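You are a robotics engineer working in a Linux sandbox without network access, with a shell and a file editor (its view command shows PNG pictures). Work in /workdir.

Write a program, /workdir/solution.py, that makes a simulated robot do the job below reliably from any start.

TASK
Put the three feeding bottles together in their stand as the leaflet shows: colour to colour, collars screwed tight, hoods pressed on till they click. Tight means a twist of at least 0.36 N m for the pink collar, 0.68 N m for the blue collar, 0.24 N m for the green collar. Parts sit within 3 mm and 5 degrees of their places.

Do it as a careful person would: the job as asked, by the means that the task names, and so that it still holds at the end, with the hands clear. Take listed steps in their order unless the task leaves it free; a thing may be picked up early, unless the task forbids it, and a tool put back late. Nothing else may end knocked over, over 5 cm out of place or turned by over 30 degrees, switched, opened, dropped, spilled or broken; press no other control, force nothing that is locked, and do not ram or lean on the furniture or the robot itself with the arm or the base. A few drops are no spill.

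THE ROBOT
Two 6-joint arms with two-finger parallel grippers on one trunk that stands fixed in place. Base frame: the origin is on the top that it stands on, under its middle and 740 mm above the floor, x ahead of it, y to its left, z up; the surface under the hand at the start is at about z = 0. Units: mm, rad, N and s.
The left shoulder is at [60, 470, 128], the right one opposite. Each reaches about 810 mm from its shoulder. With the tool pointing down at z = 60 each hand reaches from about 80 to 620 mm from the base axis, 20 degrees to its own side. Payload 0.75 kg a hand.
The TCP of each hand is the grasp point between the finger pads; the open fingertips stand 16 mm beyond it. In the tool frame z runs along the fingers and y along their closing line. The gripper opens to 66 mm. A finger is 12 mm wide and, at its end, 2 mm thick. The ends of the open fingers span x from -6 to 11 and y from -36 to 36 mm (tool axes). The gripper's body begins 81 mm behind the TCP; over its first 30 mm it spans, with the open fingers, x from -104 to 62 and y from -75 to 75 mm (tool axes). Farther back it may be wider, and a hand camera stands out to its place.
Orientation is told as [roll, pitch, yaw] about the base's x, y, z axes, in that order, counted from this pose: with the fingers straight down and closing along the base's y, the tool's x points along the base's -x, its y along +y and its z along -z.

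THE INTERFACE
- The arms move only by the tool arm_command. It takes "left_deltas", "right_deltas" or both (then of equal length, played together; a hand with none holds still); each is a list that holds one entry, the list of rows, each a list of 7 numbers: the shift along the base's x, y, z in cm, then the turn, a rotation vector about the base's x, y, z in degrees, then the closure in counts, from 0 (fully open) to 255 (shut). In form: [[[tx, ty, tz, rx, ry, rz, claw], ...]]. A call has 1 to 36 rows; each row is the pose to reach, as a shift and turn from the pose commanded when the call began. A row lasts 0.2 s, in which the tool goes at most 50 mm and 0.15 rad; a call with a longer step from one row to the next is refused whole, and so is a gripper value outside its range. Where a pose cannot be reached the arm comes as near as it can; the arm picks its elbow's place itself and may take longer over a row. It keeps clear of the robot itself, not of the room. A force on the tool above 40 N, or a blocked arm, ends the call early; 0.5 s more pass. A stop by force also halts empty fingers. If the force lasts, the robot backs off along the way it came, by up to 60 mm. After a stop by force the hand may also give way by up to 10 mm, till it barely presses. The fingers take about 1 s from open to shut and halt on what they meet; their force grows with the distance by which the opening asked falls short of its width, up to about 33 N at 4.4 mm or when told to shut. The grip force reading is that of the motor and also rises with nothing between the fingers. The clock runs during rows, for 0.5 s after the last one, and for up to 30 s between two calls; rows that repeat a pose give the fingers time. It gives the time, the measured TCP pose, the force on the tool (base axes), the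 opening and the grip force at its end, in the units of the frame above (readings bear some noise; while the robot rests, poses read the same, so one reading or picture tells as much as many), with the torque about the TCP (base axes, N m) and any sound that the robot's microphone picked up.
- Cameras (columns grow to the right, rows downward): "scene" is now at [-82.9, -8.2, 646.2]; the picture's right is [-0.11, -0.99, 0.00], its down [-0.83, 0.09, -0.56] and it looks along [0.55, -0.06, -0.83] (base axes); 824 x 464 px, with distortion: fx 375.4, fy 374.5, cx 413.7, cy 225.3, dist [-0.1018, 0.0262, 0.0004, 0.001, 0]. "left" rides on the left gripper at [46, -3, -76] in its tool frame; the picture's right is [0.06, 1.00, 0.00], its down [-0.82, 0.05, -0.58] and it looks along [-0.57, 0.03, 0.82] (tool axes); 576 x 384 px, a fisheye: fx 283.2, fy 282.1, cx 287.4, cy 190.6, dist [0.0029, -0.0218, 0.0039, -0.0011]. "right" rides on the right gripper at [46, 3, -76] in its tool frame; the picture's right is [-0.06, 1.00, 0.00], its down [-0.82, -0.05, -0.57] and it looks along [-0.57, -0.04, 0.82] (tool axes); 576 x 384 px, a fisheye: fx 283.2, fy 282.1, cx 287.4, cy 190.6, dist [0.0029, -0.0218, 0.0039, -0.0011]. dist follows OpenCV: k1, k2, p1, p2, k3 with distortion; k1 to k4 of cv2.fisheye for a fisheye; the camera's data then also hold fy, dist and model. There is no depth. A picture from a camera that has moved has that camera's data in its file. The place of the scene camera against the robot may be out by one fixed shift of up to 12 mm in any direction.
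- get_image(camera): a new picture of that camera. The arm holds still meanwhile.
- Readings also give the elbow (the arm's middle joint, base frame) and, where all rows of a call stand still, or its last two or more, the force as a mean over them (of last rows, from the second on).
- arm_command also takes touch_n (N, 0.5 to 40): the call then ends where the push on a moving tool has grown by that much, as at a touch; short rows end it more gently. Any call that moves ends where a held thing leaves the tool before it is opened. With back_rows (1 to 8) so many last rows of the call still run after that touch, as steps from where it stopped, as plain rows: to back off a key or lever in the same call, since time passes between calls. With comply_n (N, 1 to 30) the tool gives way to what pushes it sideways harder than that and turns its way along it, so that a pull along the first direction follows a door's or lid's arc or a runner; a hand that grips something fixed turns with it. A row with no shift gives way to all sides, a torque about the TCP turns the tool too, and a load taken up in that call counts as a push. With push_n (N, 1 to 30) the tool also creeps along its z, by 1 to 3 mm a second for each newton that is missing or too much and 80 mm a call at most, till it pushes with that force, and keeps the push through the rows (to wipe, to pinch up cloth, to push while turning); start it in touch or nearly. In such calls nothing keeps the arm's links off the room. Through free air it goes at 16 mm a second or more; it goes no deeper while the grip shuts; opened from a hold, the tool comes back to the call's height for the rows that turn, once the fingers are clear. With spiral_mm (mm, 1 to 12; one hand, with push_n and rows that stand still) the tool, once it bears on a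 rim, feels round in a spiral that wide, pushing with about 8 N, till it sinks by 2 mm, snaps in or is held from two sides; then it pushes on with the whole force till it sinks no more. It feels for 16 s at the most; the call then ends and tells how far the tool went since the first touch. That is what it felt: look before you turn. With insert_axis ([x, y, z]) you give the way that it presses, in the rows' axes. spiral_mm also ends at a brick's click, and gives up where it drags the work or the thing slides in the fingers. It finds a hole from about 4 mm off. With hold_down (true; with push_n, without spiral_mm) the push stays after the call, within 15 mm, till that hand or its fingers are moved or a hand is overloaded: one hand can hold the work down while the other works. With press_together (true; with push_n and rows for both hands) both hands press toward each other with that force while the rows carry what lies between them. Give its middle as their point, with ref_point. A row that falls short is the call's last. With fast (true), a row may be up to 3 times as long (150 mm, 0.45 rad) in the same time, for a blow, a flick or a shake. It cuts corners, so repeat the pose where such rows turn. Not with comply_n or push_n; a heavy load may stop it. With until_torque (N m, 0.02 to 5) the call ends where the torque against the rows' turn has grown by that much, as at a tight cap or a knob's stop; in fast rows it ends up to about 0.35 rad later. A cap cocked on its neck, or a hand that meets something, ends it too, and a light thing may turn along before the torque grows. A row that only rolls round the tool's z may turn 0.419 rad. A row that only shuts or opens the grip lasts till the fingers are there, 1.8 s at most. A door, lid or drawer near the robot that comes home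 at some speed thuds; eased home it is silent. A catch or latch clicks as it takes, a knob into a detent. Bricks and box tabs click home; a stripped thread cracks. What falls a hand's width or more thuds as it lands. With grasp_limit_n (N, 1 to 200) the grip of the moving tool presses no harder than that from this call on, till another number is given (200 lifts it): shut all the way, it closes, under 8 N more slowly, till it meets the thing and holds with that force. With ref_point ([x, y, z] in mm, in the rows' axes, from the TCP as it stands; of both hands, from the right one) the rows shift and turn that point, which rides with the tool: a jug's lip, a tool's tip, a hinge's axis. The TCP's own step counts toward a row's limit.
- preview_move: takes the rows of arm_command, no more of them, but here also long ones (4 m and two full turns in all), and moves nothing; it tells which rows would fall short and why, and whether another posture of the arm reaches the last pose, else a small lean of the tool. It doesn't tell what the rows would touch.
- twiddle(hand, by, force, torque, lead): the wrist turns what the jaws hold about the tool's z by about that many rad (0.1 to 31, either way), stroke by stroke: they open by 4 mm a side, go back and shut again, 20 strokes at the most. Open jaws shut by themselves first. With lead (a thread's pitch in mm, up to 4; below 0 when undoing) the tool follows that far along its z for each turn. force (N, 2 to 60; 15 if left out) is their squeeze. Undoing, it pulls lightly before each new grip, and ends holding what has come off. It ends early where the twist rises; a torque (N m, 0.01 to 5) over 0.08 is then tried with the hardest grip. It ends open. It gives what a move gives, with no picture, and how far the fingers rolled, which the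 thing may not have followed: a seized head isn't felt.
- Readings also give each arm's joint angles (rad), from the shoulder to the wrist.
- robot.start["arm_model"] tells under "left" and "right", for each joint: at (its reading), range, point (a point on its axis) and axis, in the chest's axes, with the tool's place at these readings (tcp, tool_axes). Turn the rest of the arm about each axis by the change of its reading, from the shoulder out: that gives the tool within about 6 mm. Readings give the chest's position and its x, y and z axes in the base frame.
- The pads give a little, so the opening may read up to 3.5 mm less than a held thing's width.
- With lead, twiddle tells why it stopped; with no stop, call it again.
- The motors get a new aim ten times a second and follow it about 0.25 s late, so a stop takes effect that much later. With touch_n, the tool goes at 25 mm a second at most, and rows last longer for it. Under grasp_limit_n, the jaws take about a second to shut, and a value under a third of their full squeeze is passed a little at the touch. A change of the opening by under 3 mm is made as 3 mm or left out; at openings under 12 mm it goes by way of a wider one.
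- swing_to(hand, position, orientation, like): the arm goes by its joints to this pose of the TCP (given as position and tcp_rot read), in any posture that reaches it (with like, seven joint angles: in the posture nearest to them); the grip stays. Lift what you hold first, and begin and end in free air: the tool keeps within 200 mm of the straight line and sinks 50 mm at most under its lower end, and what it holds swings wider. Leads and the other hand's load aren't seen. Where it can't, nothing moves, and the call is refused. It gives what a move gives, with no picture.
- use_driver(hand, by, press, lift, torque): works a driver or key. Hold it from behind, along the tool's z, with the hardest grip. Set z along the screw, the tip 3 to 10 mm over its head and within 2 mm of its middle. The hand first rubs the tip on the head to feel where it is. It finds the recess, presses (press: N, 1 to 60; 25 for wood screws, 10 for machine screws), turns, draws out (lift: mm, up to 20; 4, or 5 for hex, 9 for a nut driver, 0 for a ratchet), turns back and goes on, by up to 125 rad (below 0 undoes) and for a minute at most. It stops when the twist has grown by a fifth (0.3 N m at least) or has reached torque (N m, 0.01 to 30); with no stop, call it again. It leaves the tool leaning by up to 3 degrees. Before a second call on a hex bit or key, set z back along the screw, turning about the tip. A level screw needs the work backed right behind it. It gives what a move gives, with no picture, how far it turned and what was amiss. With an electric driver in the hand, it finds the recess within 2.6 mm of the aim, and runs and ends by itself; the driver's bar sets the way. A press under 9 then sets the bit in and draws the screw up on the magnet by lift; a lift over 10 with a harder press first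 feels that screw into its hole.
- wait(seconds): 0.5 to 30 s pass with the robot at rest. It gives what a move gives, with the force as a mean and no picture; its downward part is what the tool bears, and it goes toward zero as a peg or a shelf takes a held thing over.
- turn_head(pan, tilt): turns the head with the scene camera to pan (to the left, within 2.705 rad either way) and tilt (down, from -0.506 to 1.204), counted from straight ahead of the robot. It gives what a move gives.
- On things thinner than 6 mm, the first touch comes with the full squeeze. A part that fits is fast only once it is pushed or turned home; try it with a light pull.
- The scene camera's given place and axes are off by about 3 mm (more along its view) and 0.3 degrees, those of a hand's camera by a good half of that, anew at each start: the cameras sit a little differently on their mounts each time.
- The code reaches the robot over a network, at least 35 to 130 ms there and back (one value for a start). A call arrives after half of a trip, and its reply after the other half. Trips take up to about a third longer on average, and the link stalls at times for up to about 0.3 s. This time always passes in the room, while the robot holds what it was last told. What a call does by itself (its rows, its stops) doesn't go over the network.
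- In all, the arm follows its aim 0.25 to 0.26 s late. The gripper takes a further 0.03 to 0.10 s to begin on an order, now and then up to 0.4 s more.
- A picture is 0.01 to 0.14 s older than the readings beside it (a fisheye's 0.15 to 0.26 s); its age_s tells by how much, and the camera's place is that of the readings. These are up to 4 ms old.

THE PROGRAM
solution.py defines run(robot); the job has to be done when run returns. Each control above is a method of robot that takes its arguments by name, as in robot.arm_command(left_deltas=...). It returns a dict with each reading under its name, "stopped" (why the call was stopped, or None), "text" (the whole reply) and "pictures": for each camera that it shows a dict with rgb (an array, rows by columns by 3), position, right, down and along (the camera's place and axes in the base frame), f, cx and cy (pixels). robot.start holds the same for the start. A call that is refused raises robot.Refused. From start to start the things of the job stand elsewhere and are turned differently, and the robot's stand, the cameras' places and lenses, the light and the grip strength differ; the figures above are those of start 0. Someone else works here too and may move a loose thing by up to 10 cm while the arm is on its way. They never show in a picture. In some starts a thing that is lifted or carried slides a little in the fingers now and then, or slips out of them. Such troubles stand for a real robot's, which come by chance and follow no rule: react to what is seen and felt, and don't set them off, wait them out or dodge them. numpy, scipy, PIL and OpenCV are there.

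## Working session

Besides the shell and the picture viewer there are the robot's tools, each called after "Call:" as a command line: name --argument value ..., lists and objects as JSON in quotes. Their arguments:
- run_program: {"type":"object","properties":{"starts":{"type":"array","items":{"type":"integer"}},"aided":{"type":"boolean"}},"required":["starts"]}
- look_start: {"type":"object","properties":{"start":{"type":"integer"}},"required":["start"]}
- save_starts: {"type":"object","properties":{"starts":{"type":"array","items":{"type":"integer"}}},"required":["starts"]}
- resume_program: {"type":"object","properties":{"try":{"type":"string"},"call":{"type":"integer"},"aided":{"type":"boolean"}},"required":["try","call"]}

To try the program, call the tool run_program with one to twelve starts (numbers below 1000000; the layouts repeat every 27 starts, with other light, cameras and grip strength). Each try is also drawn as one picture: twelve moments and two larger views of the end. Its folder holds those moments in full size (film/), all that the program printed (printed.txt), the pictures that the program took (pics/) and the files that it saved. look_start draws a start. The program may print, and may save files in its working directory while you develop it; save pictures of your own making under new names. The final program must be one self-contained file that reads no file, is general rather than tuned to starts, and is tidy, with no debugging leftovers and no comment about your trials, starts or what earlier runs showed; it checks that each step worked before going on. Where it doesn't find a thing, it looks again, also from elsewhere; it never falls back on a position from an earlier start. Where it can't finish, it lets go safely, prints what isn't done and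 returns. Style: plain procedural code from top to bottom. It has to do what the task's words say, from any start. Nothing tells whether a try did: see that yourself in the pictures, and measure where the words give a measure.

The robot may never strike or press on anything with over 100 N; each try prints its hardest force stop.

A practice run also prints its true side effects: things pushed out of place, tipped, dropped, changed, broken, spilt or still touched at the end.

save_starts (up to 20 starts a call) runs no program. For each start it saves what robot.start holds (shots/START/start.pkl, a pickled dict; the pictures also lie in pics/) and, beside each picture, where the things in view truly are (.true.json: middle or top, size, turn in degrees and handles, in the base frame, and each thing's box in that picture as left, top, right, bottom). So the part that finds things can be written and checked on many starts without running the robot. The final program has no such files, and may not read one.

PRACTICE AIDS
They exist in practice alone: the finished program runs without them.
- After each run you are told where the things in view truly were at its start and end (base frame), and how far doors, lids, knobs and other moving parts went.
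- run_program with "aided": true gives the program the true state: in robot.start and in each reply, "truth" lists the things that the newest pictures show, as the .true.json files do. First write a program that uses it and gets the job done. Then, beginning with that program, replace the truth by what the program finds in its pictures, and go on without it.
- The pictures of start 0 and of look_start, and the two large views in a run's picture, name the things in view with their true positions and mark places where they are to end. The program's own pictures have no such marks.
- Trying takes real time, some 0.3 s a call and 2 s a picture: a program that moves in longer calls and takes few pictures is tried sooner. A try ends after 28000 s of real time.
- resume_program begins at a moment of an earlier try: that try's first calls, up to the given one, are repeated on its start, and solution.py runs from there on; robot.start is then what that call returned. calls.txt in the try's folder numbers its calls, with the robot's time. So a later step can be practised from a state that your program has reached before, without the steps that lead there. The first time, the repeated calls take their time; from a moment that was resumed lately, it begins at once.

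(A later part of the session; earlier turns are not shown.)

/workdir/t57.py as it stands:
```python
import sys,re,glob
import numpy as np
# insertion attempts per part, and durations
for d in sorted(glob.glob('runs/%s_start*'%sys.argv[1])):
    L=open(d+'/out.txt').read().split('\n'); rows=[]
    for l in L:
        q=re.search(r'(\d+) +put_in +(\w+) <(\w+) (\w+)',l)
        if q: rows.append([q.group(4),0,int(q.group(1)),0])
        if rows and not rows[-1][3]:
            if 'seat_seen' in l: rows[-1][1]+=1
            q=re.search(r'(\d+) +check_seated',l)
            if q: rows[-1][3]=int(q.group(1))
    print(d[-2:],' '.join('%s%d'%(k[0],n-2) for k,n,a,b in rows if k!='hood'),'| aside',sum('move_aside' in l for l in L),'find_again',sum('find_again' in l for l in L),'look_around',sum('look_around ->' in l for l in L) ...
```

```bash
cd /workdir; python3 t57.py 027; grep -n "Setback\|  ! " runs/027_start4*/out.txt | grep -v "snap\|torque\|twist" | cut -c10-190; echo; grep -n "transfer\|carry_stand\|screw_collar\|best_stand\|Setback\|press_hood" runs/027_start426/out.txt | cut -c1-200
```

```text
05 b1 b1 b1 t1 t1 t1 c1 c1 c1 | aside 3 find_again 2 look_around 0
07 b1 b1 b1 t1 t1 t1 c1 c1 c1 | aside 2 find_again 6 look_around 1
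11 b1 b1 b1 t1 t-2 t1 t1 c1 c1 c1 | aside 4 find_again 3 look_around 0
16 b1 b1 b1 t1 t1 t1 c1 c1 c1 | aside 1 find_again 3 look_around 0
18 b1 b1 b1 t1 t1 t1 c1 c1 c1 | aside 2 find_again 6 look_around 0
21 b1 b1 b1 t1 t1 t1 c1 c1 c1 | aside 1 find_again 3 look_around 0
25 b1 b1 b1 t1 t1 t1 c1 c1 c1 | aside 1 find_again 3 look_around 0
26 b1 b1 b1 t1 t1 t1 c1 c1 c1 | aside 0 find_again 2 look_around 0
27 b1 b1 b1 t1 t1 t1 c1 c1 c1 | aside 0 find_again 3 look_around 1
28 b1 b1 b1 t1 t1 t1 c1 c1 c1 | aside 1 find_again 2 look_around 0
29 b1 b1 b1 t1 t1 t1 c1 c-1 c1 c1 | aside 1 find_again 1 look_around 0
31 b1 b1 b1 t1 t1 t1 c1 c1 c1 | aside 2 find_again 1 look_around 0
start407/out.txt:31:      ! 43 stopped in row 26 (left hand): the held thing left the tool; the commanded pose is now the measured one | None
start407/out.txt:32:Setback: stopped in row 26 (left hand): the held thing left the tool; the commanded pose is now the measured one
start411/out.txt:30:Setback: can't bring the collar to its place
start411/out.txt:166:Setback: can't bring the teat to its place
start425/out.txt:119:Setback: the latex teat needs another grip
start426/out.txt:94:Setback: the latex teat needs another grip
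start426/out.txt:353:Setback: can't bring the hood to its place
start426/out.txt:371:Setback: can't bring the hood to its place
start426/out.txt:389:Setback: can't bring the hood to its place
start426/out.txt:407:Setback: can't bring the hood to its place
start426/out.txt:425:Setback: can't bring the hood to its place
start426/out.txt:443:Setback: can't bring the hood to its place
start426/out.txt:461:Setback: can't bring the hood to its place
start426/out.txt:479:Setback: can't bring the hood to its place
start426/out.txt:497:Setback: can't bring the hood to its place
start426/out.txt:515:Setback: can't bring the hood to its place
start426/out.txt:533:Setback: can't bring the hood to its place
start426/out.txt:553:Setback: can't bring the hood to its place
start426/out.txt:571:Setback: can't bring the hood to its place
start426/out.txt:589:Setback: can't bring the hood to its place
start427/out.txt:50:      ! 62 stopped in row 5 (left hand): the held thing left the tool; the commanded pose is now the measured one | None
start427/out.txt:51:Setback: stopped in row 5 (left hand): the held thing left the tool; the commanded pose is now the measured one
start427/out.txt:58:      ! 71 stopped in row 11 (left hand): the force on the tool passed its limit at 40 N (the readings are from after the stop); the commanded pose is now the me
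start427/out.txt:60:Setback: stopped in row 11 (left hand): the force on the tool passed its limit at 40 N (the readings are from after the stop); the commanded pose is now the meas
start427/out.txt:200:Setback: the pink collar needs another grip
start429/out.txt:193:Setback: can't bring the collar to its place

21:  32    36  best_stand_place -> <green ring [533.7 -49.8  18.0] 1°> <blue ring [450.0 -35.0  18.0] 1°> <pink ring [366.3 -20.2  18.0] 0°> (cpu 11)
22:  32    36  carry_stand  <green ring [533.7 -49.8  18.0] 1°> <blue ring [450.0 -35.0  18.0] 1°> <pink ring [366.3 -20.2  18.0] 0°>
27:  50    89  transfer  <pink bottle [413.4 288.9   8.0] 0°> <pink bottle [362.4 -17.4  17.8] 0° in pink>
48:  77   124  transfer  <blue bottle [ 381.3 -408.3   27.0] 90°> <blue bottle [446.8 -31.6  17.7] 0° in blue>
68: 102   160  transfer  <green bottle [ 447.9 -185.9    8.0] 0°> <green bottle [530.1 -47.9  18.2] 0° in green>
88: 128   190  transfer  <latex teat [636.4  19.2   8.3] 0°> <latex teat [363.2 -15.7 137.0] 0° in pink>
94:Setback: the latex teat needs another grip
95: 133   198  transfer  <latex teat [591.4  60.0   7.2] 0°> <latex teat [363.4 -12.7 136.7] 0° in pink>
114: 158   228  transfer  <latex teat [ 602.3 -258.1    8.0] 0°> <latex teat [445.6 -32.3 136.5] 0° in blue>
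134: 182   259  transfer  <latex teat [ 636.0 -111.6    8.1] 0°> <latex teat [529.5 -47.7 136.8] 0° in green>
153: 204   283  transfer  <pink collar [505.9 177.0   8.0] 0°> <pink collar [362.0 -15.6 134.9] 0° in pink>
172: 228   311  transfer  <blue collar [598.7 277.7   8.3] 0°> <blue collar [446.5 -32.1 134.4] 0° in blue>
191: 254   344  transfer  <green collar [ 553.9 -170.2    7.9] 0°> <green collar [528.0 -47.7 134.8] 0° in green>
211: 279   375  screw_collar  <pink ring [361.2 -16.2  17.4] 1°> plan(right tilt 25 first 129 stroke 110 hold h82 tilt 76 merit 29)
231: 344   523  screw_collar  <blue ring [447.1 -33.3  17.4] 1°> plan(right tilt 25 first 106 stroke 110 hold h70 tilt 85 merit 27)
249: 408   664  screw_collar  <green ring [528.8 -48.9  17.5] 1°> plan(right tilt 32 first 87 stroke 85 hold h82 tilt 76 merit 20)
269: 473   814  transfer  <pink hood [ 523.3 -336.6    7.9] 1°> <pink hood [357.7 -20.0 144.1] 0° in pink>
295: 501   849  press_hood  <pink hood [359.0 -16.7 143.7] 0° in pink>
307: 516   866  transfer  <blue hood [511.3 311.3   7.8] 0°> <blue hood [442.3 -32.6 145.0] 0° in blue>
332: 545   906  press_hood  <blue hood [443.0 -33.0 144.1] 0° in blue>
345: 561   923  transfer  <green hood [379.7 178.0   7.7] 0°> <green hood [523.8 -47.2 146.1] 0° in green>
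353:Setback: can't bring the hood to its place
362: 584   950  transfer  <green hood [378.9 174.6   7.3] 0°> <green hood [526.5 -48.4 145.9] 0° in green>
371:Setback: can't bring the hood to its place
380: 608   980  transfer  <green hood [373.8 172.3   6.6] 0°> <green hood [526.5 -48.9 145.5] 0° in green>
389:Setback: can't bring the hood to its place
398: 631  1010  transfer  <green hood [375.5 172.3   6.4] 0°> <green hood [526.8 -48.7 145.7] 0° in green>
407:Setback: can't bring the hood to its place
416: 654  1038  transfer  <green hood [375.8 172.9   7.1] 0°> <green hood [527.0 -47.8 145.7] 0° in green>
425:Setback: can't bring the hood to its place
434: 678  1067  transfer  <green hood [375.0 170.8   7.4] 0°> <green hood [526.7 -48.8 145.7] 0° in green>
443:Setback: can't bring the hood to its place
452: 701  1095  transfer  <green hood [378.2 171.8   7.1] 0°> <green hood [526.6 -48.0 145.9] 0° in green>
461:Setback: can't bring the hood to its place
470: 724  1125  transfer  <green hood [465.1 175.1   6.6] 0°> <green hood [527.3 -50.6 146.0] 0° in green>
479:Setback: can't bring the hood to its place
488: 747  1153  transfer  <green hood [464.8 172.3   6.4] 0°> <green hood [527.1 -50.8 146.4] 0° in green>
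497:Setback: can't bring the hood to its place
506: 772  1183  transfer  <green hood [466.2 253.0   6.9] 0°> <green hood [527.4 -50.7 146.4] 0° in green>
515:Setback: can't bring the hood to its place
524: 795  1210  transfer  <green hood [466.8 252.5   7.4] 0°> <green hood [526.6 -49.7 146.9] 0° in green>
533:Setback: can't bring the hood to its place
542: 818  1237  transfer  <green hood [467.3 250.8   7.2] 0°> <green hood [526.6 -49.6 146.6] 0° in green>
553:Setback: can't bring the hood to its place
562: 842  1279  transfer  <green hood [466.8 253.7   7.8] 0°> <green hood [526.4 -48.9 146.3] 0° in green>
571:Setback: can't bring the hood to its place
580: 867  1320  transfer  <green hood [469.0 252.6   7.3] 0°> <green hood [526.4 -50.0 146.7] 0° in green>
589:Setback: can't bring the hood to its place
```

```bash
cd /workdir && ls && sed -n 335,400p runs/027_start426/out.txt
```

```text
__pycache__
build.sh
cal.pkl
cal.py
calib.pkl
camlib.py
clean.py
dev.py
ed.py
errfit.py
exp.py
exp1.py
exp_release.py
fake.py
ins.py
kin.py
last.sh
layouts.txt
lg.sh
lib.py
m2.py
mkcal.py
mont.py
moved.py
pics
poses.pkl
prof.py
replay.py
runs
shots
show.py
smoke.py
solution.py
src
src_020
src_022
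src_024
src_025
src_027
st1.pkl
st2.pkl
st3.pkl
start0
study.py
t1.py
t10.py
t11.py
t12.py
t13.py
t2.py
t20.py
t21.py
t22.py
t23.py
t24.py
t25.py
t26.py
t27.py
t3.py
t30.py
t31.py
t32.py
t33.py
t34.py
t35.py
t36.py
t37.py
t38.py
t39.py
t4.py
t40.py
t41.py
t42.py
t43.py
t44.py
t45.py
t46.py
t47.py
t48.py
t49.py
t5.py
t50.py
t51.py
t52.py
t53.py
t54.py
t55.py
t56.py
t57.py
t58.py
t6.py
t60.py
t61.py
t62.py
t63.py
t64.py
t65.py
t66.py
t67.py
t68.py
t69.py
t7.py
t70.py
t71.py
t72.py
t73.py
t74.py
t8.py
t9.py
tp.py
tq.py
tq2.py
tracer.py
tv.py
v
vis.py
why.py
 550   912    seat_seen -> off [ 0.4  1.8 -0.6] lean 0.9 seat-nominal [-0.7 -4.2  0.6] sup 0.94/0.6 0.83/0.3 0.80/0.7 err [-1.5  1.8 -1.3] true z 170 tilt 1 yaw 127 
 550   912   check_seated -> True 
 552   916   settle -> [ 0.3 -1.2 -2.3] F [-0.9  0.1 -2.6] w 0.0 
 553   917   push 4 tip [-1.2  0.7  3.7] F [ 3.4 -4.1  4.1] w 0.0
 554   918   push 12 tip [-3.5  3.8  2.6] F [ 1.8 -1.6 10.6] w 0.0
 555   919   push 18 tip [-1.1  0.5  2.0] F [-3.8  8.3 17.8] w 0.0
      ! 556 None | snap
 556   920   push 23 tip [-1.6  1.9  1.4] F [-0.1  1.3 26.7] w 0.0
 557   921   push 23 tip [ 1.1 -3.3  2.9] F [-2.4  4.6  6.1] w 0.0
 561   923   follow_stand ->  err [-3.6  4.0  1.1]  err [-3.9  2.7 -2.1] 
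 561   923  transfer  <green hood [379.7 178.0   7.7] 0°> <green hood [523.8 -47.2 146.1] 0° in green>
 565   928   follow_stand ->  err [-0.4  3.2  0.8]  err [-0.6  2.7 -2.4] 
 565   928   refit -> <green hood [379.0 176.1   7.3] 0°> err [-1.0  0.1 -0.5] true z 32 tilt 0 yaw -164 sup 0.91 
 565   928   pick_up  left <green hood [379.0 176.1   7.3] 0°> axes(tilt 61 head -98)
 567   933    settle -> [ 0.6 -0.1  1.1] F [1.3 0.1 2.1] w 65.9 
 568   935    close_on -> left hood F [ 1.1 -1.6  2.4] w 53.4 
 570   936    check_hold -> <green hood [375.7 178.6  60.7] 1°> err [-1.1  1.3 -0.0] true z 85 tilt 0 yaw -165 in tool [14.7  0.4 12.8] [-50.2   0.2 -27.6] sup 0.83 w 53.4 
 570   936   put_in  left <green hood [523.8 -47.2 146.1] 0° in green>
Setback: can't bring the hood to its place
 570   936  put_back  left
 572   938   check_hold -> <green hood [375.8 178.4  61.1] 1°> err [-1.0  1.1  0.3] true z 85 tilt 0 yaw -165 in tool [14.8  0.2 12.9] [-50.1   0.2 -27.7] sup 0.83 w 53.4 
 572   938   put_down  left <green hood [379.0 176.1   7.3] 0°>
 577   942    follow_stand ->  err [0.0 1.5 0.7]  err [-0.1  0.8 -2.5] 
 577   942    check_hold -> <green hood [379.1 177.0  61.6] 1°> err [-1.2  1.7 -0.1] true z 86 tilt 1 yaw -164 in tool [14.8  0.7 12.7] [-50.3   0.1 -27.5] sup 0.82 w 53.4 
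 579   946    lower -> 0.55 (aim -2) off [0.7 1.1] F [-3.3  2.1  7.1] w 53.4 
 584   950    follow_stand ->  err [-0.9  2.8  0.9]  err [-1.1  2.1 -2.1] 
 584   950    refit -> <green hood [378.9 174.6   7.3] 0°> err [-1.0 -0.3 -0.4] true z 32 tilt 0 yaw -164 sup 0.79 
 584   950  transfer  <green hood [378.9 174.6   7.3] 0°> <green hood [526.5 -48.4 145.9] 0° in green>
 584   950   watching_joints -> right [ 497.6 -178.6  167.0] axes(tilt 42 head 76) 
 589   957   follow_stand ->  err [-1.0  2.8  0.2]  err [-1.1  2.6 -2.6] 
 589   957   refit -> <green hood [376.2 174.6   6.6] 0°> err [-3.8 -0.4 -1.2] true z 32 tilt 0 yaw -164 sup 0.91 
 589   957   pick_up  left <green hood [376.2 174.6   6.6] 0°> axes(tilt 61 head -135)
 591   962    settle -> [-0.8  1.2 -1.6] F [ 0.2  0.0 -2.1] w 65.9 
 592   963    close_on -> left hood F [ 1.9 -1.1 -1.1] w 52.6 
 594   965    check_hold -> <green hood [380.5 175.2  62.0] 1°> err [-1.5  1.0 -0.7] true z 87 tilt 0 yaw -165 in tool [18.3  0.2 12.6] [-50.3   0.7 -27.4] sup 0.86 w 52.6 
 594   965   put_in  left <green hood [526.5 -48.4 145.9] 0° in green>
Setback: can't bring the hood to its place
 594   965  put_back  left
 596   966   check_hold -> <green hood [381.0 175.4  62.3] 1°> err [-1.3  0.9 -0.5] true z 87 tilt 0 yaw -165 in tool [18.7  0.2 12.3] [-50.7   0.8 -26.7] sup 0.84 w 52.6 
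 596   966   put_down  left <green hood [376.2 174.6   6.6] 0°>
 601   971    follow_stand ->  err [-0.4  1.7  0.5]  err [-0.7  0.7 -2.5] 
 601   971    check_hold -> <green hood [376.3 175.4  58.3] 0°> err [-1.6  1.3 -0.4] true z 83 tilt 1 yaw -165 in tool [18.5  0.4 12.2] [-50.5   0.8 -27.0] sup 0.90 w 52.6 
 603   976    lower -> 1.56 (aim -2) off [0.3 0.3] F [1.0 1.4 7.1] w 52.6 
 608   980    follow_stand ->  err [-1.0  2.4  0.5]  err [-1.2  1.4 -2.4] 
 608   980    refit -> <green hood [373.8 172.3   6.6] 0°> err [-4.2 -0.7 -1.1] true z 32 tilt 0 yaw -165 sup 0.91 
 608   980  transfer  <green hood [373.8 172.3   6.6] 0°> <green hood [526.5 -48.9 145.5] 0° in green>
 608   980   watching_joints -> right [ 497.5 -179.1  166.6] axes(tilt 42 head 76) 
 613   988   follow_stand ->  err [-0.9  3.4  1.1]  err [-1.1  3.1 -1.7] 
 613   988   refit -> <green hood [377.0 174.7   8.2] 0°> err [-1.0  1.7  0.4] true z 32 tilt 0 yaw -165 sup 0.87 
 613   988   pick_up  left <green hood [377.0 174.7   8.2] 0°> axes(tilt 61 head -67)
 614   991    settle -> [-0.3  0.3 -1.5] F [-2.0  2.7  2.4] w 65.6 
 615   992    close_on -> left hood F [-1.7  2.6  2.0] w 52.8 
 617   994    check_hold -> <green hood [376.8 174.7  61.2] 0°> err [-0.3  1.7 -0.6] true z 86 tilt 1 yaw -165 in tool [17.9  0.1 15.1] [-49.8   0.2 -28.4] sup 0.86 w 52.8 
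 617   994   put_in  left <green hood [526.5 -48.9 145.5] 0° in green>
Setback: can't bring the hood to its place
 617   994  put_back  left
 619   996   check_hold -> <green hood [376.8 174.5  61.7] 0°> err [-0.3  1.6 -0.1] true z 86 tilt 1 yaw -165 in tool [17.7 -0.1 15.0] [-49.6   0.3 -28.7] sup 0.86 w 52.8 
 619   996   put_down  left <green hood [377.0 174.7   8.2] 0°>
 624  1002    follow_stand ->  err [-0.8  3.3  0.9]  err [-1.0  2.4 -2.0] 
 624  1002    check_hold -> <green hood [379.8 174.3  61.6] 2°> err [-1.6  0.8 -0.1] true z 86 tilt 1 yaw 127 in tool [17.8  0.4 15.1] [-50.1   0.4 -27.8] sup 0.87 w 52.8 
 626  1006    lower -> 0.11 (aim -2) off [1.4 0.3] F [-3.1  0.9  3.4] w 52.8 
 631  1010    follow_stand ->  err [-0.6  2.5  0.7]  err [-0.8  1.7 -2.1] 
 631  1010    refit -> <green hood [375.5 172.3   6.4] 0°> err [-4.6 -0.8 -1.3] true z 32 tilt 0 yaw 127 sup 0.90 
 631  1010  transfer  <green hood [375.5 172.3   6.4] 0°> <green hood [526.8 -48.7 145.7] 0° in green>
 631  1010   watching_joints -> right [ 497.9 -178.9  166.8] axes(tilt 42 head 76) 
 636  1017   follow_stand ->  err [-0.8  3.5  0.6]  err [-0.9  3.3 -2.1] 
```

```bash
cd /workdir && cat src/p5*.py
```

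```text
# ---------------------------------------------------------------- planning

PARTS = ("bottle", "teat", "collar", "hood")    # in the leaflet's order
GRIP_POINT = np.array([3.0, 0.0, 8.0])          # the middle of the pads, in tool axes
APPROACH = 70                                   # how far a hand comes and goes along its fingers
GRIP_HEIGHT = {"ring": 17, "bottle": 86, "teat": 23.5, "collar": 11, "hood": 15}
OPENING = {"ring": 22, "bottle": 66, "teat": 46, "collar": 66, "hood": 66}
LIFT = {"ring": 80, "bottle": 52, "teat": 45, "collar": 62, "hood": 55}
SEAT = {"bottle": 0, "teat": 119, "collar": 117.5, "hood": 128}     # above the ring's foot
THREAD_DEPTH, THREAD_TURN = 6, 760              # mm and degrees from laid on to tight

# Cylinders (radius, from, to) that cover a thing at rest; circles of balls (spread, height, radius) in the hand.
BULK = {"ring": [(32, 0, 22), (50, -10, 0)], "bottle": [(27, 0, 104), (20.5, 104, 125)],
        "teat": [(20.2, 0, 9), (14.6, 9, 27), (6, 27, 46)], "collar": [(27.5, 0, 23)],
        "hood": [(27, 0, 36), (21, 36, 48.5)]}
LOAD = {"ring": [(28, 6, 24)], "bottle": [(13, 13, 15), (0, 42, 29), (0, 76, 29), (0, 106, 24)],
        "teat": [(10, 7, 11), (0, 32, 15)], "collar": [(14, 11.5, 14)], "hood": [(13, 13, 15), (0, 26, 26)]}
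HELD = {hand: [] for hand in HANDS}     # what a hand carries: each thing, with its foot and axis in tool axes
PEDESTALS = np.array([[60, side * 470, 100, 0, 0, 1, 115, 100] for side in (1, -1)])
BAND_IN_VIEW = 12       # from this tilt of the grip on, the hand's camera shows a bottle's band
MISFIRES = []           # hand, TCP and tool axes of each grip that has come to nothing
CHANCE = np.random.default_rng(1)


def without(things, some):
    return [t for t in things if not any(t is s for s in some)]


def rings():
    """The stand's rings, from one end to the other."""
    found = sorted((t for t in THINGS if t["kind"] == "ring"), key=name_of)
    if len(found) == 3:
        middle = min(found, key=lambda t: sum(np.linalg.norm(t["foot"] - o["foot"]) for o in found))
        found = without(found, [middle])
        found.insert(1, middle)
    return found


def ring_of(colour):
    return next(ring for ring in rings() if ring["colour"] == colour)


def stack_of(colour, things=THINGS):
    """The parts that are seated over a ring, from the bottom up."""
    return sorted((t for t in things if t["ring"] == colour), key=lambda t: PARTS.index(t["kind"]))


def carried():
    return [thing for hand in HANDS for thing, _, _ in HELD[hand]]


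def loose_parts():
    return without([t for t in THINGS if t["kind"] != "ring" and not t["ring"]], carried())


def seat_of(kind, ring):
    """A part as it sits in its place over a ring."""
    return {"kind": kind, "colour": "latex" if kind == "teat" else ring["colour"],
            "foot": ring["foot"] + SEAT[kind] * UP, "axis": UP, "ring": ring["colour"]}


def filled(stand, last="collar"):
    """The stand with all parts in it up to a kind."""
    return stand + [seat_of(kind, ring) for ring in stand for kind in PARTS[:PARTS.index(last) + 1]]


def obstacles(things):
    rows = [[*(t["foot"] + t["axis"] * (low + high) / 2), *t["axis"], radius, (high - low) / 2]
            for t in things for radius, low, high in BULK[t["kind"]]]
    return np.array(rows + ROOM["cloth"]).reshape(-1, 8)


def load_balls(hand):
    rows = [[*(foot + frame_of(axis) @ [spread * np.cos(a), spread * np.sin(a), height]), radius]
            for thing, foot, axis in HELD[hand] for spread, height, radius in LOAD[thing["kind"]]
            for a in np.arange(6 if spread else 1) * np.pi / 3]
    return np.array(rows).reshape(-1, 4)


def clearance(centres, radii, things, floor_weight):
    """The least gap between each set of balls and the things and the room."""
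    gaps = cylinder_distances(centres, obstacles(things))
    for box in ("leaflet", "easel"):
        gaps = np.minimum(gaps, box_distances(centres, ROOM[box]) - 8)
    gaps[..., :-ON_LINKS] = np.minimum(gaps[..., :-ON_LINKS], cylinder_distances(centres[..., :-ON_LINKS, :], PEDESTALS))
    floor = np.minimum(centres[..., 2], box_distances(centres, ROOM["mat"]))
    return np.minimum(gaps - radii, floor_weight * (floor - radii)).min(-1)


def stations(hand, tcp, axes, lift):
    """The joints at a grip, on the way to it, and lifted from it."""
    back = APPROACH * axes[..., 2]
    places = [tcp, tcp - back / 2, tcp - back] + [tcp + share * lift * UP for share in (0.5, 1) if lift]
    return inverse(ARM[hand], np.array(places), axes)


def rate_grips(hand, tcp, axes, opening, lift, things, touched, least=2):
    """How well a hand can come to each of some poses and lift from there; 0 where it can't."""
    joints = stations(hand, tcp, axes, lift)
    room, gap = joint_room(joints).min(0) + 0.01 * (2 - least), np.full(len(tcp), 22.0)
    for station in joints:
        left = (room > 0) & (gap > least)
        if left.any():
            centres, radii = arm_balls(hand, station[left], opening)
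            gap[left] = np.min([gap[left], clearance(centres, radii, without(things, touched), 3), np.min(
                cylinder_distances(centres[:, ON_FINGERS:], obstacles(touched)) - radii[ON_FINGERS:], 1)], 0)
    return (room > 0) * (gap > least) * (12 * np.log1p(np.maximum(gap, 0) / 4) + 25 * np.clip(room, 0, 0.3))


def is_over(thing, other):
    return np.linalg.norm((middle_of(thing) - other["foot"])[:2]) < 25


def rate_at(hand, place, tcp, axes, things, least=2):
    """Rates grips on a part at this place, where the fingers may come near it and the parts under it."""
    touched = [place] + [t for t in things if t["ring"] and is_over(place, t)]
    return rate_grips(hand, tcp, axes, OPENING[place["kind"]], LIFT[place["kind"]], things, touched, least)


TILTS = np.r_[-22.5:46:7.5, 50, 54, 57.5, 61, 64, 68, 75:151:7.5]     # finest where the arms reach farthest
HEADINGS = np.arange(0, 360, 7.5)
GRIPS = tool_axes(*combinations(TILTS, HEADINGS)[::-1])     # relative to an upright part


def grip_tcp(thing, axes):
    """The TCP at a grip; a part that is awkward to get at is taken with the fingertips, a bottle by its waist."""
    height, spot = GRIP_HEIGHT[thing["kind"]], GRIP_POINT
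    if thing.get("awkward"):
        height, spot = (50, spot) if thing["kind"] == "bottle" else (height, spot + [0, 0, 4])
    return thing["foot"] + thing["axis"] * height - axes @ spot


def grip_table(hand, place, things):
    """The rating of each grip on a part, by tilt and heading against its axis."""
    axes = frame_of(place["axis"]) @ GRIPS
    tcp = grip_tcp(place, axes)
    merit = rate_at(hand, place, tcp, axes, things)
    for _, spot, turned in (misfire for misfire in MISFIRES if misfire[0] == hand):
        unlike = np.sum((axes - turned) ** 2, (1, 2)) / 0.3 + np.sum((tcp - spot) ** 2, 1) / 400
        merit *= 1 - 0.5 * np.exp(-unlike)
    return merit.reshape(len(TILTS), -1)


def best_link(thing, goal, things):
    """Merit, hand and tool axes of the best grip that takes a part from where it is to a goal."""
    best, link, goal = 0, (0, None, None), dict(goal, awkward=thing.get("awkward"))
    for hand in HANDS:
        here = grip_table(hand, thing, things)
        if here.any():
            a, b = here.max(1), grip_table(hand, goal, without(things, [thing])).max(1)
            merit = a * b / (a + b + 1e-9) * (1 - np.abs(TILTS - 20) / 250)
            if thing["kind"] == "bottle" and goal["ring"]:
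                merit *= TILTS > BAND_IN_VIEW
            if thing["kind"] == "teat" and goal["ring"]:
                merit *= np.where(TILTS > 46, 0.1, 1)       # taken from the side, it swings as it meets the neck
            liking = merit * np.where(TILTS > 38, 0.7, 1)
            i = liking.argmax()
            if liking[i] > best:
                best, link = liking[i], (merit[i], hand, frame_of(thing["axis"]) @ GRIPS[i * len(HEADINGS) + here[i].argmax()])
    return link


def placing_pose(hand, goal, thing, foot, axis):
    """The best TCP and tool axes that bring a part, which sits so in the hand, to a goal; None if there are none."""
    axes = frame_of(goal["axis"]) @ about(2, np.radians(HEADINGS)) @ frame_of(axis).T
    merit = rate_at(hand, goal, goal["foot"] - axes @ foot, axes, without(THINGS, [thing]))
    best = axes[merit.argmax()]
    return (goal["foot"] - best @ foot, best) if merit.any() else None


def watching_joints(hand, seat, poses):
    """Joints with which a hand's camera shows a seat from the side, clear of the other hand's poses; or None."""
    other, target = OTHER[hand], seat["foot"] + 35 * UP
    centres, radii = arm_balls(other, np.vstack([joints_now(other)] + [stations(other, *pose, 60) for pose in poses]), 66)
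    headings, tilts, distances = combinations(ARM[hand]["sense"] * np.arange(34, 147, 14), [18, 30, 42], [220, 270, 330])
    axes = tool_axes(headings, tilts)
    tcp = target - distances[:, None] * (axes @ unit(np.array([-1, 0, 1]))) - axes @ MOUNT[hand][0]
    joints = np.vstack([joints_now(hand), inverse(ARM[hand], tcp, axes)])
    tcp, axes = forward(ARM[hand], joints)[:2]
    rays = target - tcp - axes @ MOUNT[hand][0]
    x, y, z = np.einsum("ni,nij->jn", unit(rays), axes)
    balls = arm_balls(hand, joints, 66)
    gaps = np.minimum(clearance(*balls, without(THINGS, carried()), 0.6),
                      ball_gaps(*balls, centres.reshape(-1, 3), np.tile(radii, len(centres))) - 15)
    gaps[0] += 6
    across = unit(np.cross(UP, rings()[2]["foot"] - rings()[0]["foot"]))
    merit = (unit(rays) @ across) ** 2 / np.maximum(np.linalg.norm(rays, axis=1), 240) * np.r_[1.45, np.ones(len(tilts))]
    merit *= (np.abs(np.degrees(np.arctan2(-x, z)) - 45) < 15) & (np.abs(y) < 0.45) & (gaps > 22) & (joint_room(joints) > 0.05)
    return joints[merit.argmax()] if merit.any() else None


def off_stand(points, stand):
    """Level distance from the line between the outer rings."""
    a, b = stand[0]["foot"][:2], stand[2]["foot"][:2]
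    along = np.clip((points[..., :2] - a) @ (b - a) / np.sum((b - a) ** 2), 0, 1)
    return np.linalg.norm(points[..., :2] - a - along[..., None] * (b - a), axis=-1)


def free_places(thing, stand, axes, hands, for_both=False):
    """Places on the mat where these hands, or both, can let a part wait with one of some axes; the best first."""
    spots = np.column_stack(combinations(np.arange(330, 641, 15.0), np.arange(-450, 451, 15.0), [MAT_TOP + 20]))
    others = obstacles(without(THINGS, [thing]))
    others[:, 6] += 0.15 * others[:, 7]
    room = cylinder_distances(spots, others)
    reaches = [np.linalg.norm(spots - ARM[hand]["shoulder"], axis=1) for hand in (HANDS if for_both else hands)]
    reach = np.max(reaches, 0) if for_both else np.min(reaches, 0)
    merit = (np.minimum(room, 85) + 0.5 * np.minimum(off_stand(spots, stand), 210)
             - 0.03 * np.linalg.norm(spots - thing["foot"], axis=1) - 0.08 * np.abs(spots[:, 0] - 470))
    merit *= (on_mat(spots) > 34) & (off_stand(spots, stand) > 105) & (room > 42) & (reach < 740)
    merit *= (np.linalg.norm((spots - middle_of(thing))[:, :2], axis=1) > 30) & (off_stand(spots, rings()) > 105)
    places = []
    while merit.max() > 0 and len(places) < 24:
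        spot = spots[merit.argmax()]
        merit *= np.linalg.norm(spots - spot, axis=1) > 44
        for axis in axes:
            foot = spot - axis * HEIGHT[thing["kind"]] / 2
            foot[2] = MAT_TOP - lowest_point(thing["kind"], axis)
            places.append({"kind": thing["kind"], "colour": thing["colour"], "foot": foot, "axis": axis, "ring": None})
    return places


def is_vacant(place):
    return cylinder_distances(hull_points(place), obstacles(without(THINGS, carried()))).min() > 4


def seat_merit(place, part, ring, stand):
    """How well a part can be taken from a place straight to its seat over a ring when its turn comes."""
    kind = part["kind"]
    later = filled(stand, kind) + [t for t in without(loose_parts(), [part]) if PARTS.index(t["kind"]) >= PARTS.index(kind)]
    return best_link(place, seat_of(kind, ring), later)[0]


def is_for(part, colour):
    """Whether a part goes with the bottle of a colour; a teat that hasn't been allotted goes with any."""
    return part.get("for", part["colour"]) in (colour, "latex")


def reaches_seat(place, part, stand):
    return any(seat_merit(place, part, ring, stand) > 4 for ring in stand if is_for(part, ring["colour"]))


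def share_teats(stand):
    """Allots the loose teats to the bottles that lack one, so that each is easy to bring there."""
    teats = [part for part in loose_parts() if part["kind"] == "teat"]
    lacking = [ring for ring in stand if len(stack_of(ring["colour"])) < 2]
    worth = [np.log1p(seat_merit(teat, teat, ring, stand)) + 9 * is_over(teat, ring) for teat, ring in product(teats, lacking)]
    for teat in teats:
        teat["for"] = None
    for i, k in zip(*linear_sum_assignment(np.reshape(worth, (len(teats), len(lacking))), maximize=True)):
        teats[i]["for"] = lacking[k]["colour"]


def settled(place):
    """Where a part ends that is let go at a place: one that leans a little on the mat drops upright."""
    if lean_of(place["axis"]) > 20 or on_mat(place["foot"]) < 28:
        return place
    return dict(place, foot=np.append(place["foot"][:2], MAT_TOP), axis=UP)


def waiting_place(part, stand, lying=False, last_stop=True):
    """A place to which a part can be moved now, upright or on its side; from the last stop it gets to its seat."""
    hands = [hand for hand in HANDS if grip_table(hand, part, THINGS).any()]
    leaning = [unit(UP + lean * unit((part["foot"] - ARM[hand]["shoulder"]) * [1, 1, 0])) for hand in hands for lean in (0.15, 0.3)]
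    stances = [postures(part["kind"], True)[2::3]] if lying else [[UP]] + [leaning] * (part["kind"] != "bottle")
    for axes, for_both in product(stances, (False, True)) if hands else ():
        for place in free_places(part, stand, axes, hands, for_both):
            if best_link(part, place, THINGS)[0] > 3 and (not last_stop or reaches_seat(settled(place), part, stand)):
                return place
    return None


def bearing(hand, point):
    x, y, _ = point - ARM[hand]["shoulder"]
    return np.degrees(np.arctan2(y, x))


def screw_plan(ring, things):
    """How one hand holds a bottle while the other turns its collar: the turner's tilt, first heading and stroke."""
    touched = stack_of(ring["colour"], things)
    best, plan = 0, None
    for turner in HANDS:
        holder = OTHER[turner]
        tilts, headings = combinations([4, 11, 18, 25, 32], bearing(turner, ring["foot"]) + np.arange(-110, 111, 5))
        axes = tool_axes(headings, tilts)
        tcp = ring["foot"] + (SEAT["collar"] + 8) * UP - axes @ GRIP_POINT
        joints = inverse(ARM[turner], tcp, axes)
        usable = (rate_grips(turner, tcp, axes, 66, 0, things, touched) > 10) & (joints[:, 1] < 1.13) & (joints[:, 2] > 0.6)
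        if not usable.any():
            continue
        turning = arm_balls(turner, joints[usable], 66)
        leans, ways, heights = combinations([58, 67, 76, 85], bearing(holder, ring["foot"]) + np.arange(-60, 61, 6), [46, 58, 70, 82])
        hold_axes = tool_axes(ways, leans)
        hold_tcp = ring["foot"] + heights[:, None] * UP - hold_axes @ GRIP_POINT
        merit = rate_grips(holder, hold_tcp, hold_axes, 66, 0, things, touched)
        for i in np.argsort(-merit * (1 + 0.3 * np.sin(np.arange(len(merit)) ** 2)))[:min(20, np.sum(merit > 0))]:
            free = usable.copy()
            holding = arm_balls(holder, inverse(ARM[holder], hold_tcp[i], hold_axes[i]), 54)
            free[usable] = ball_gaps(*turning, *holding) > (10 if leans[i] > 70 else 22)
            runs = free.reshape(5, -1).astype(int)
            for k in range(1, runs.shape[1]):
                runs[:, k] *= runs[:, k - 1] + 1
            strokes = 5 * (runs.ravel() - 1)
            worth = (strokes >= 20) * (np.minimum(strokes, 110) + 0.01 * strokes - 0.6 * tilts + 2.5 * merit[i])
            j = worth.argmax()
            if worth[j] > best:
                stroke = min(strokes[j], 110)
                best, plan = worth[j], {"turner": turner, "tilt": tilts[j], "stroke": stroke,
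                                        "first": headings[j] - (strokes[j] - stroke) / 2,
                                        "hold_axes": hold_axes[i], "hold_height": heights[i], "hold_merit": merit[i]}
    return plan


def fit_for_work(stand, demand):
    """Whether both hands have room to work on all three bottles in a stand that stands so."""
    for ring in sorted(stand, key=lambda r: -r["foot"][0]):
        plan = screw_plan(ring, filled(stand))
        if not plan or plan["stroke"] < 55 * demand or plan["hold_merit"] < 15 * demand:
            return False
        tables = [grip_table(hand, seat_of("collar", ring), filled(stand)) for hand in HANDS]
        if min(np.sum(table.max(1) > 10) for table in tables) < 3 * demand:
            return False
    return True


def in_the_way(part, stand):
    """Whether a part lies where the stand is to go, or couldn't be brought to its seat there."""
    return (stand[1] is not rings()[1] and off_stand(hull_points(part), stand).min() < 60) or not reaches_seat(part, part, stand)


def stand_places():
    """Places for the stand, lengthwise between the arms, each with a guess at the trouble it brings."""
    parts = np.array([[t["foot"] + t["axis"] * HEIGHT[t["kind"]] * share for share in (0.2, 0.8)] for t in loose_parts()])
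    found = []
    for x, y, yaw in product((450, 462, 478, 500), (-110, -85, -60, -35, 35, 60, 85, 110), range(-30, 31, 10)):
        feet = np.array([x, y, PLATE_TOP]) + np.outer([-85, 0, 85], about(2, np.radians(yaw))[:, 0])
        if on_mat(feet).min() > 14 and box_distances(feet, ROOM["leaflet"]).min() > 58:
            stand = [dict(ring, foot=foot) for ring, foot in zip(rings(), feet)]
            crowding = np.sum(np.clip((120 - off_stand(parts.reshape(-1, 2, 3), stand).min(1)) / 35, 0, 1))
            awkward = (x - 450) / 50 + abs(abs(feet[2, 1]) - 48) / 30 + abs(yaw) / 50
            found.append((crowding + awkward + max(27 - on_mat(feet).min(), 0) / 8, stand))
    return sorted(found, key=lambda f: f[0])


def best_stand_place(demand):
    """The stand as it had best stand: fit for work, within reach, and with the fewest parts to move first."""
    least, best, weighed = 99, None, 0
    for guess, stand in stand_places():
        if weighed >= 8 and least < 3 or weighed >= 20 or least < 0.3 * guess:
            break
        if fit_for_work(stand, demand):
            weighed += 1
            for goal in (stand, [dict(ring, foot=other["foot"]) for ring, other in zip(stand, stand[::-1])]):
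                trouble = 0.3 * guess + (0 if stand_link(goal)[0] > 5 else 7)
                for part in loose_parts():
                    if trouble < least and in_the_way(part, goal):
                        trouble += 1 if trouble + 1 >= least or waiting_place(part, goal) else 4
                if trouble < least:
                    least, best = trouble, goal
    return best


def stand_link(goal):
    """Merit, hand and the two poses for carrying the stand to a goal by the wall of its middle ring."""
    stand = rings()
    headings, tilts, sides = combinations(np.arange(0, 360, 10), [-15, 0, 10, 20, 30], [-30, 30])
    axes = tool_axes(headings, tilts)
    tcp = grip_tcp(stand[1], axes) + sides[:, None] * axes[..., 1]
    yaws = [np.arctan2(*(s[2]["foot"] - s[0]["foot"])[1::-1]) for s in (stand, goal)]
    rotation = about(2, yaws[1] - yaws[0])
    end = goal[1]["foot"] + (tcp - stand[1]["foot"]) @ rotation.T, rotation @ axes
    staying = [t for t in loose_parts() if off_stand(hull_points(t), goal).min() >= 60]
    best = 0, None, None, None
    for hand in HANDS:
        a = rate_grips(hand, tcp, axes, OPENING["ring"], LIFT["ring"], staying + stand, [stand[1]])
        b = rate_grips(hand, *end, OPENING["ring"], LIFT["ring"], staying + goal, [goal[1]])
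        merit = a * b / (a + b + 1e-9) * (1 - np.abs(tilts - 10) / 100)
        i = merit.argmax()
        if merit[i] > best[0]:
            best = merit[i], hand, (tcp[i], axes[i]), (end[0][i], end[1][i])
    return best


def travel_gaps(hand, joints):
    """The room around an arm on its way, with what it carries."""
    balls = arm_balls(hand, joints, opening_now(hand) if HELD[hand] else 66, load_balls(hand))
    other = arm_balls(OTHER[hand], joints_now(OTHER[hand]), 66)
    return np.minimum(clearance(*balls, without(THINGS, carried()), 0.6), ball_gaps(*balls, *other) - 8)


def route(hand, goal):
    """Corners of a free way from the arm's joints to others; None if none is found."""
    arm, ends = ARM[hand], np.array([joints_now(hand), goal])
    tcp, axes = forward(arm, ends)[:2]
    inward = unit((arm["shoulder"] - tcp) * [1, 1, 0])
    nodes = [inverse(arm, tcp + rise * UP + pull * inward - back * axes[..., 2], axes)
             for rise, pull, back in product((0, 40, 100, 180), (0, 60, 150), (0, 60))][1:]
    nodes.append(ends[0] + CHANCE.random((40, 6)) * (ends[1] - ends[0]) + CHANCE.normal([0, -0.35, 0, 0, 0, 0], 0.2, (40, 6)))
    nodes = np.vstack([ends, np.clip(np.vstack(nodes), JOINT_LOW, JOINT_HIGH)])
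    gaps = travel_gaps(hand, nodes)
    places, turned = forward(arm, nodes)[:2]
    swings = np.arccos(np.clip((np.einsum("aij,bij->ab", turned, turned) - 1) / 2, -1, 1))
    cost = (np.hypot(np.linalg.norm(places - places[:, None], axis=2) / 42, swings / 0.13)
            + np.abs(nodes - nodes[:, None]).max(2) + 1 + np.maximum(30 - gaps, 0) / 10)
    cost[:, gaps < min(gaps[:2].min(), 14)] = np.inf
    free = set()
    for _ in range(400):
        before = dijkstra(cost, indices=0, return_predecessors=True)[1]
        if before[1] < 0:
            break
        way = [1]
        while way[0] != 0:
            way.insert(0, before[way[0]])
        for a, b in zip(way, way[1:]):
            if (a, b) not in free:
                joints = np.linspace(nodes[a], nodes[b], int(4 * cost[a, b]))
                away = np.linalg.norm(forward(arm, joints)[0][:, None] - tcp, axis=2)
                if np.any(travel_gaps(hand, joints) < np.minimum((gaps[:2] - 2 + 0.12 * away).min(1), 16)):
                    cost[a, b] = np.inf
                    break
                free.add((a, b))
        else:
            return nodes[way]
    return None
```

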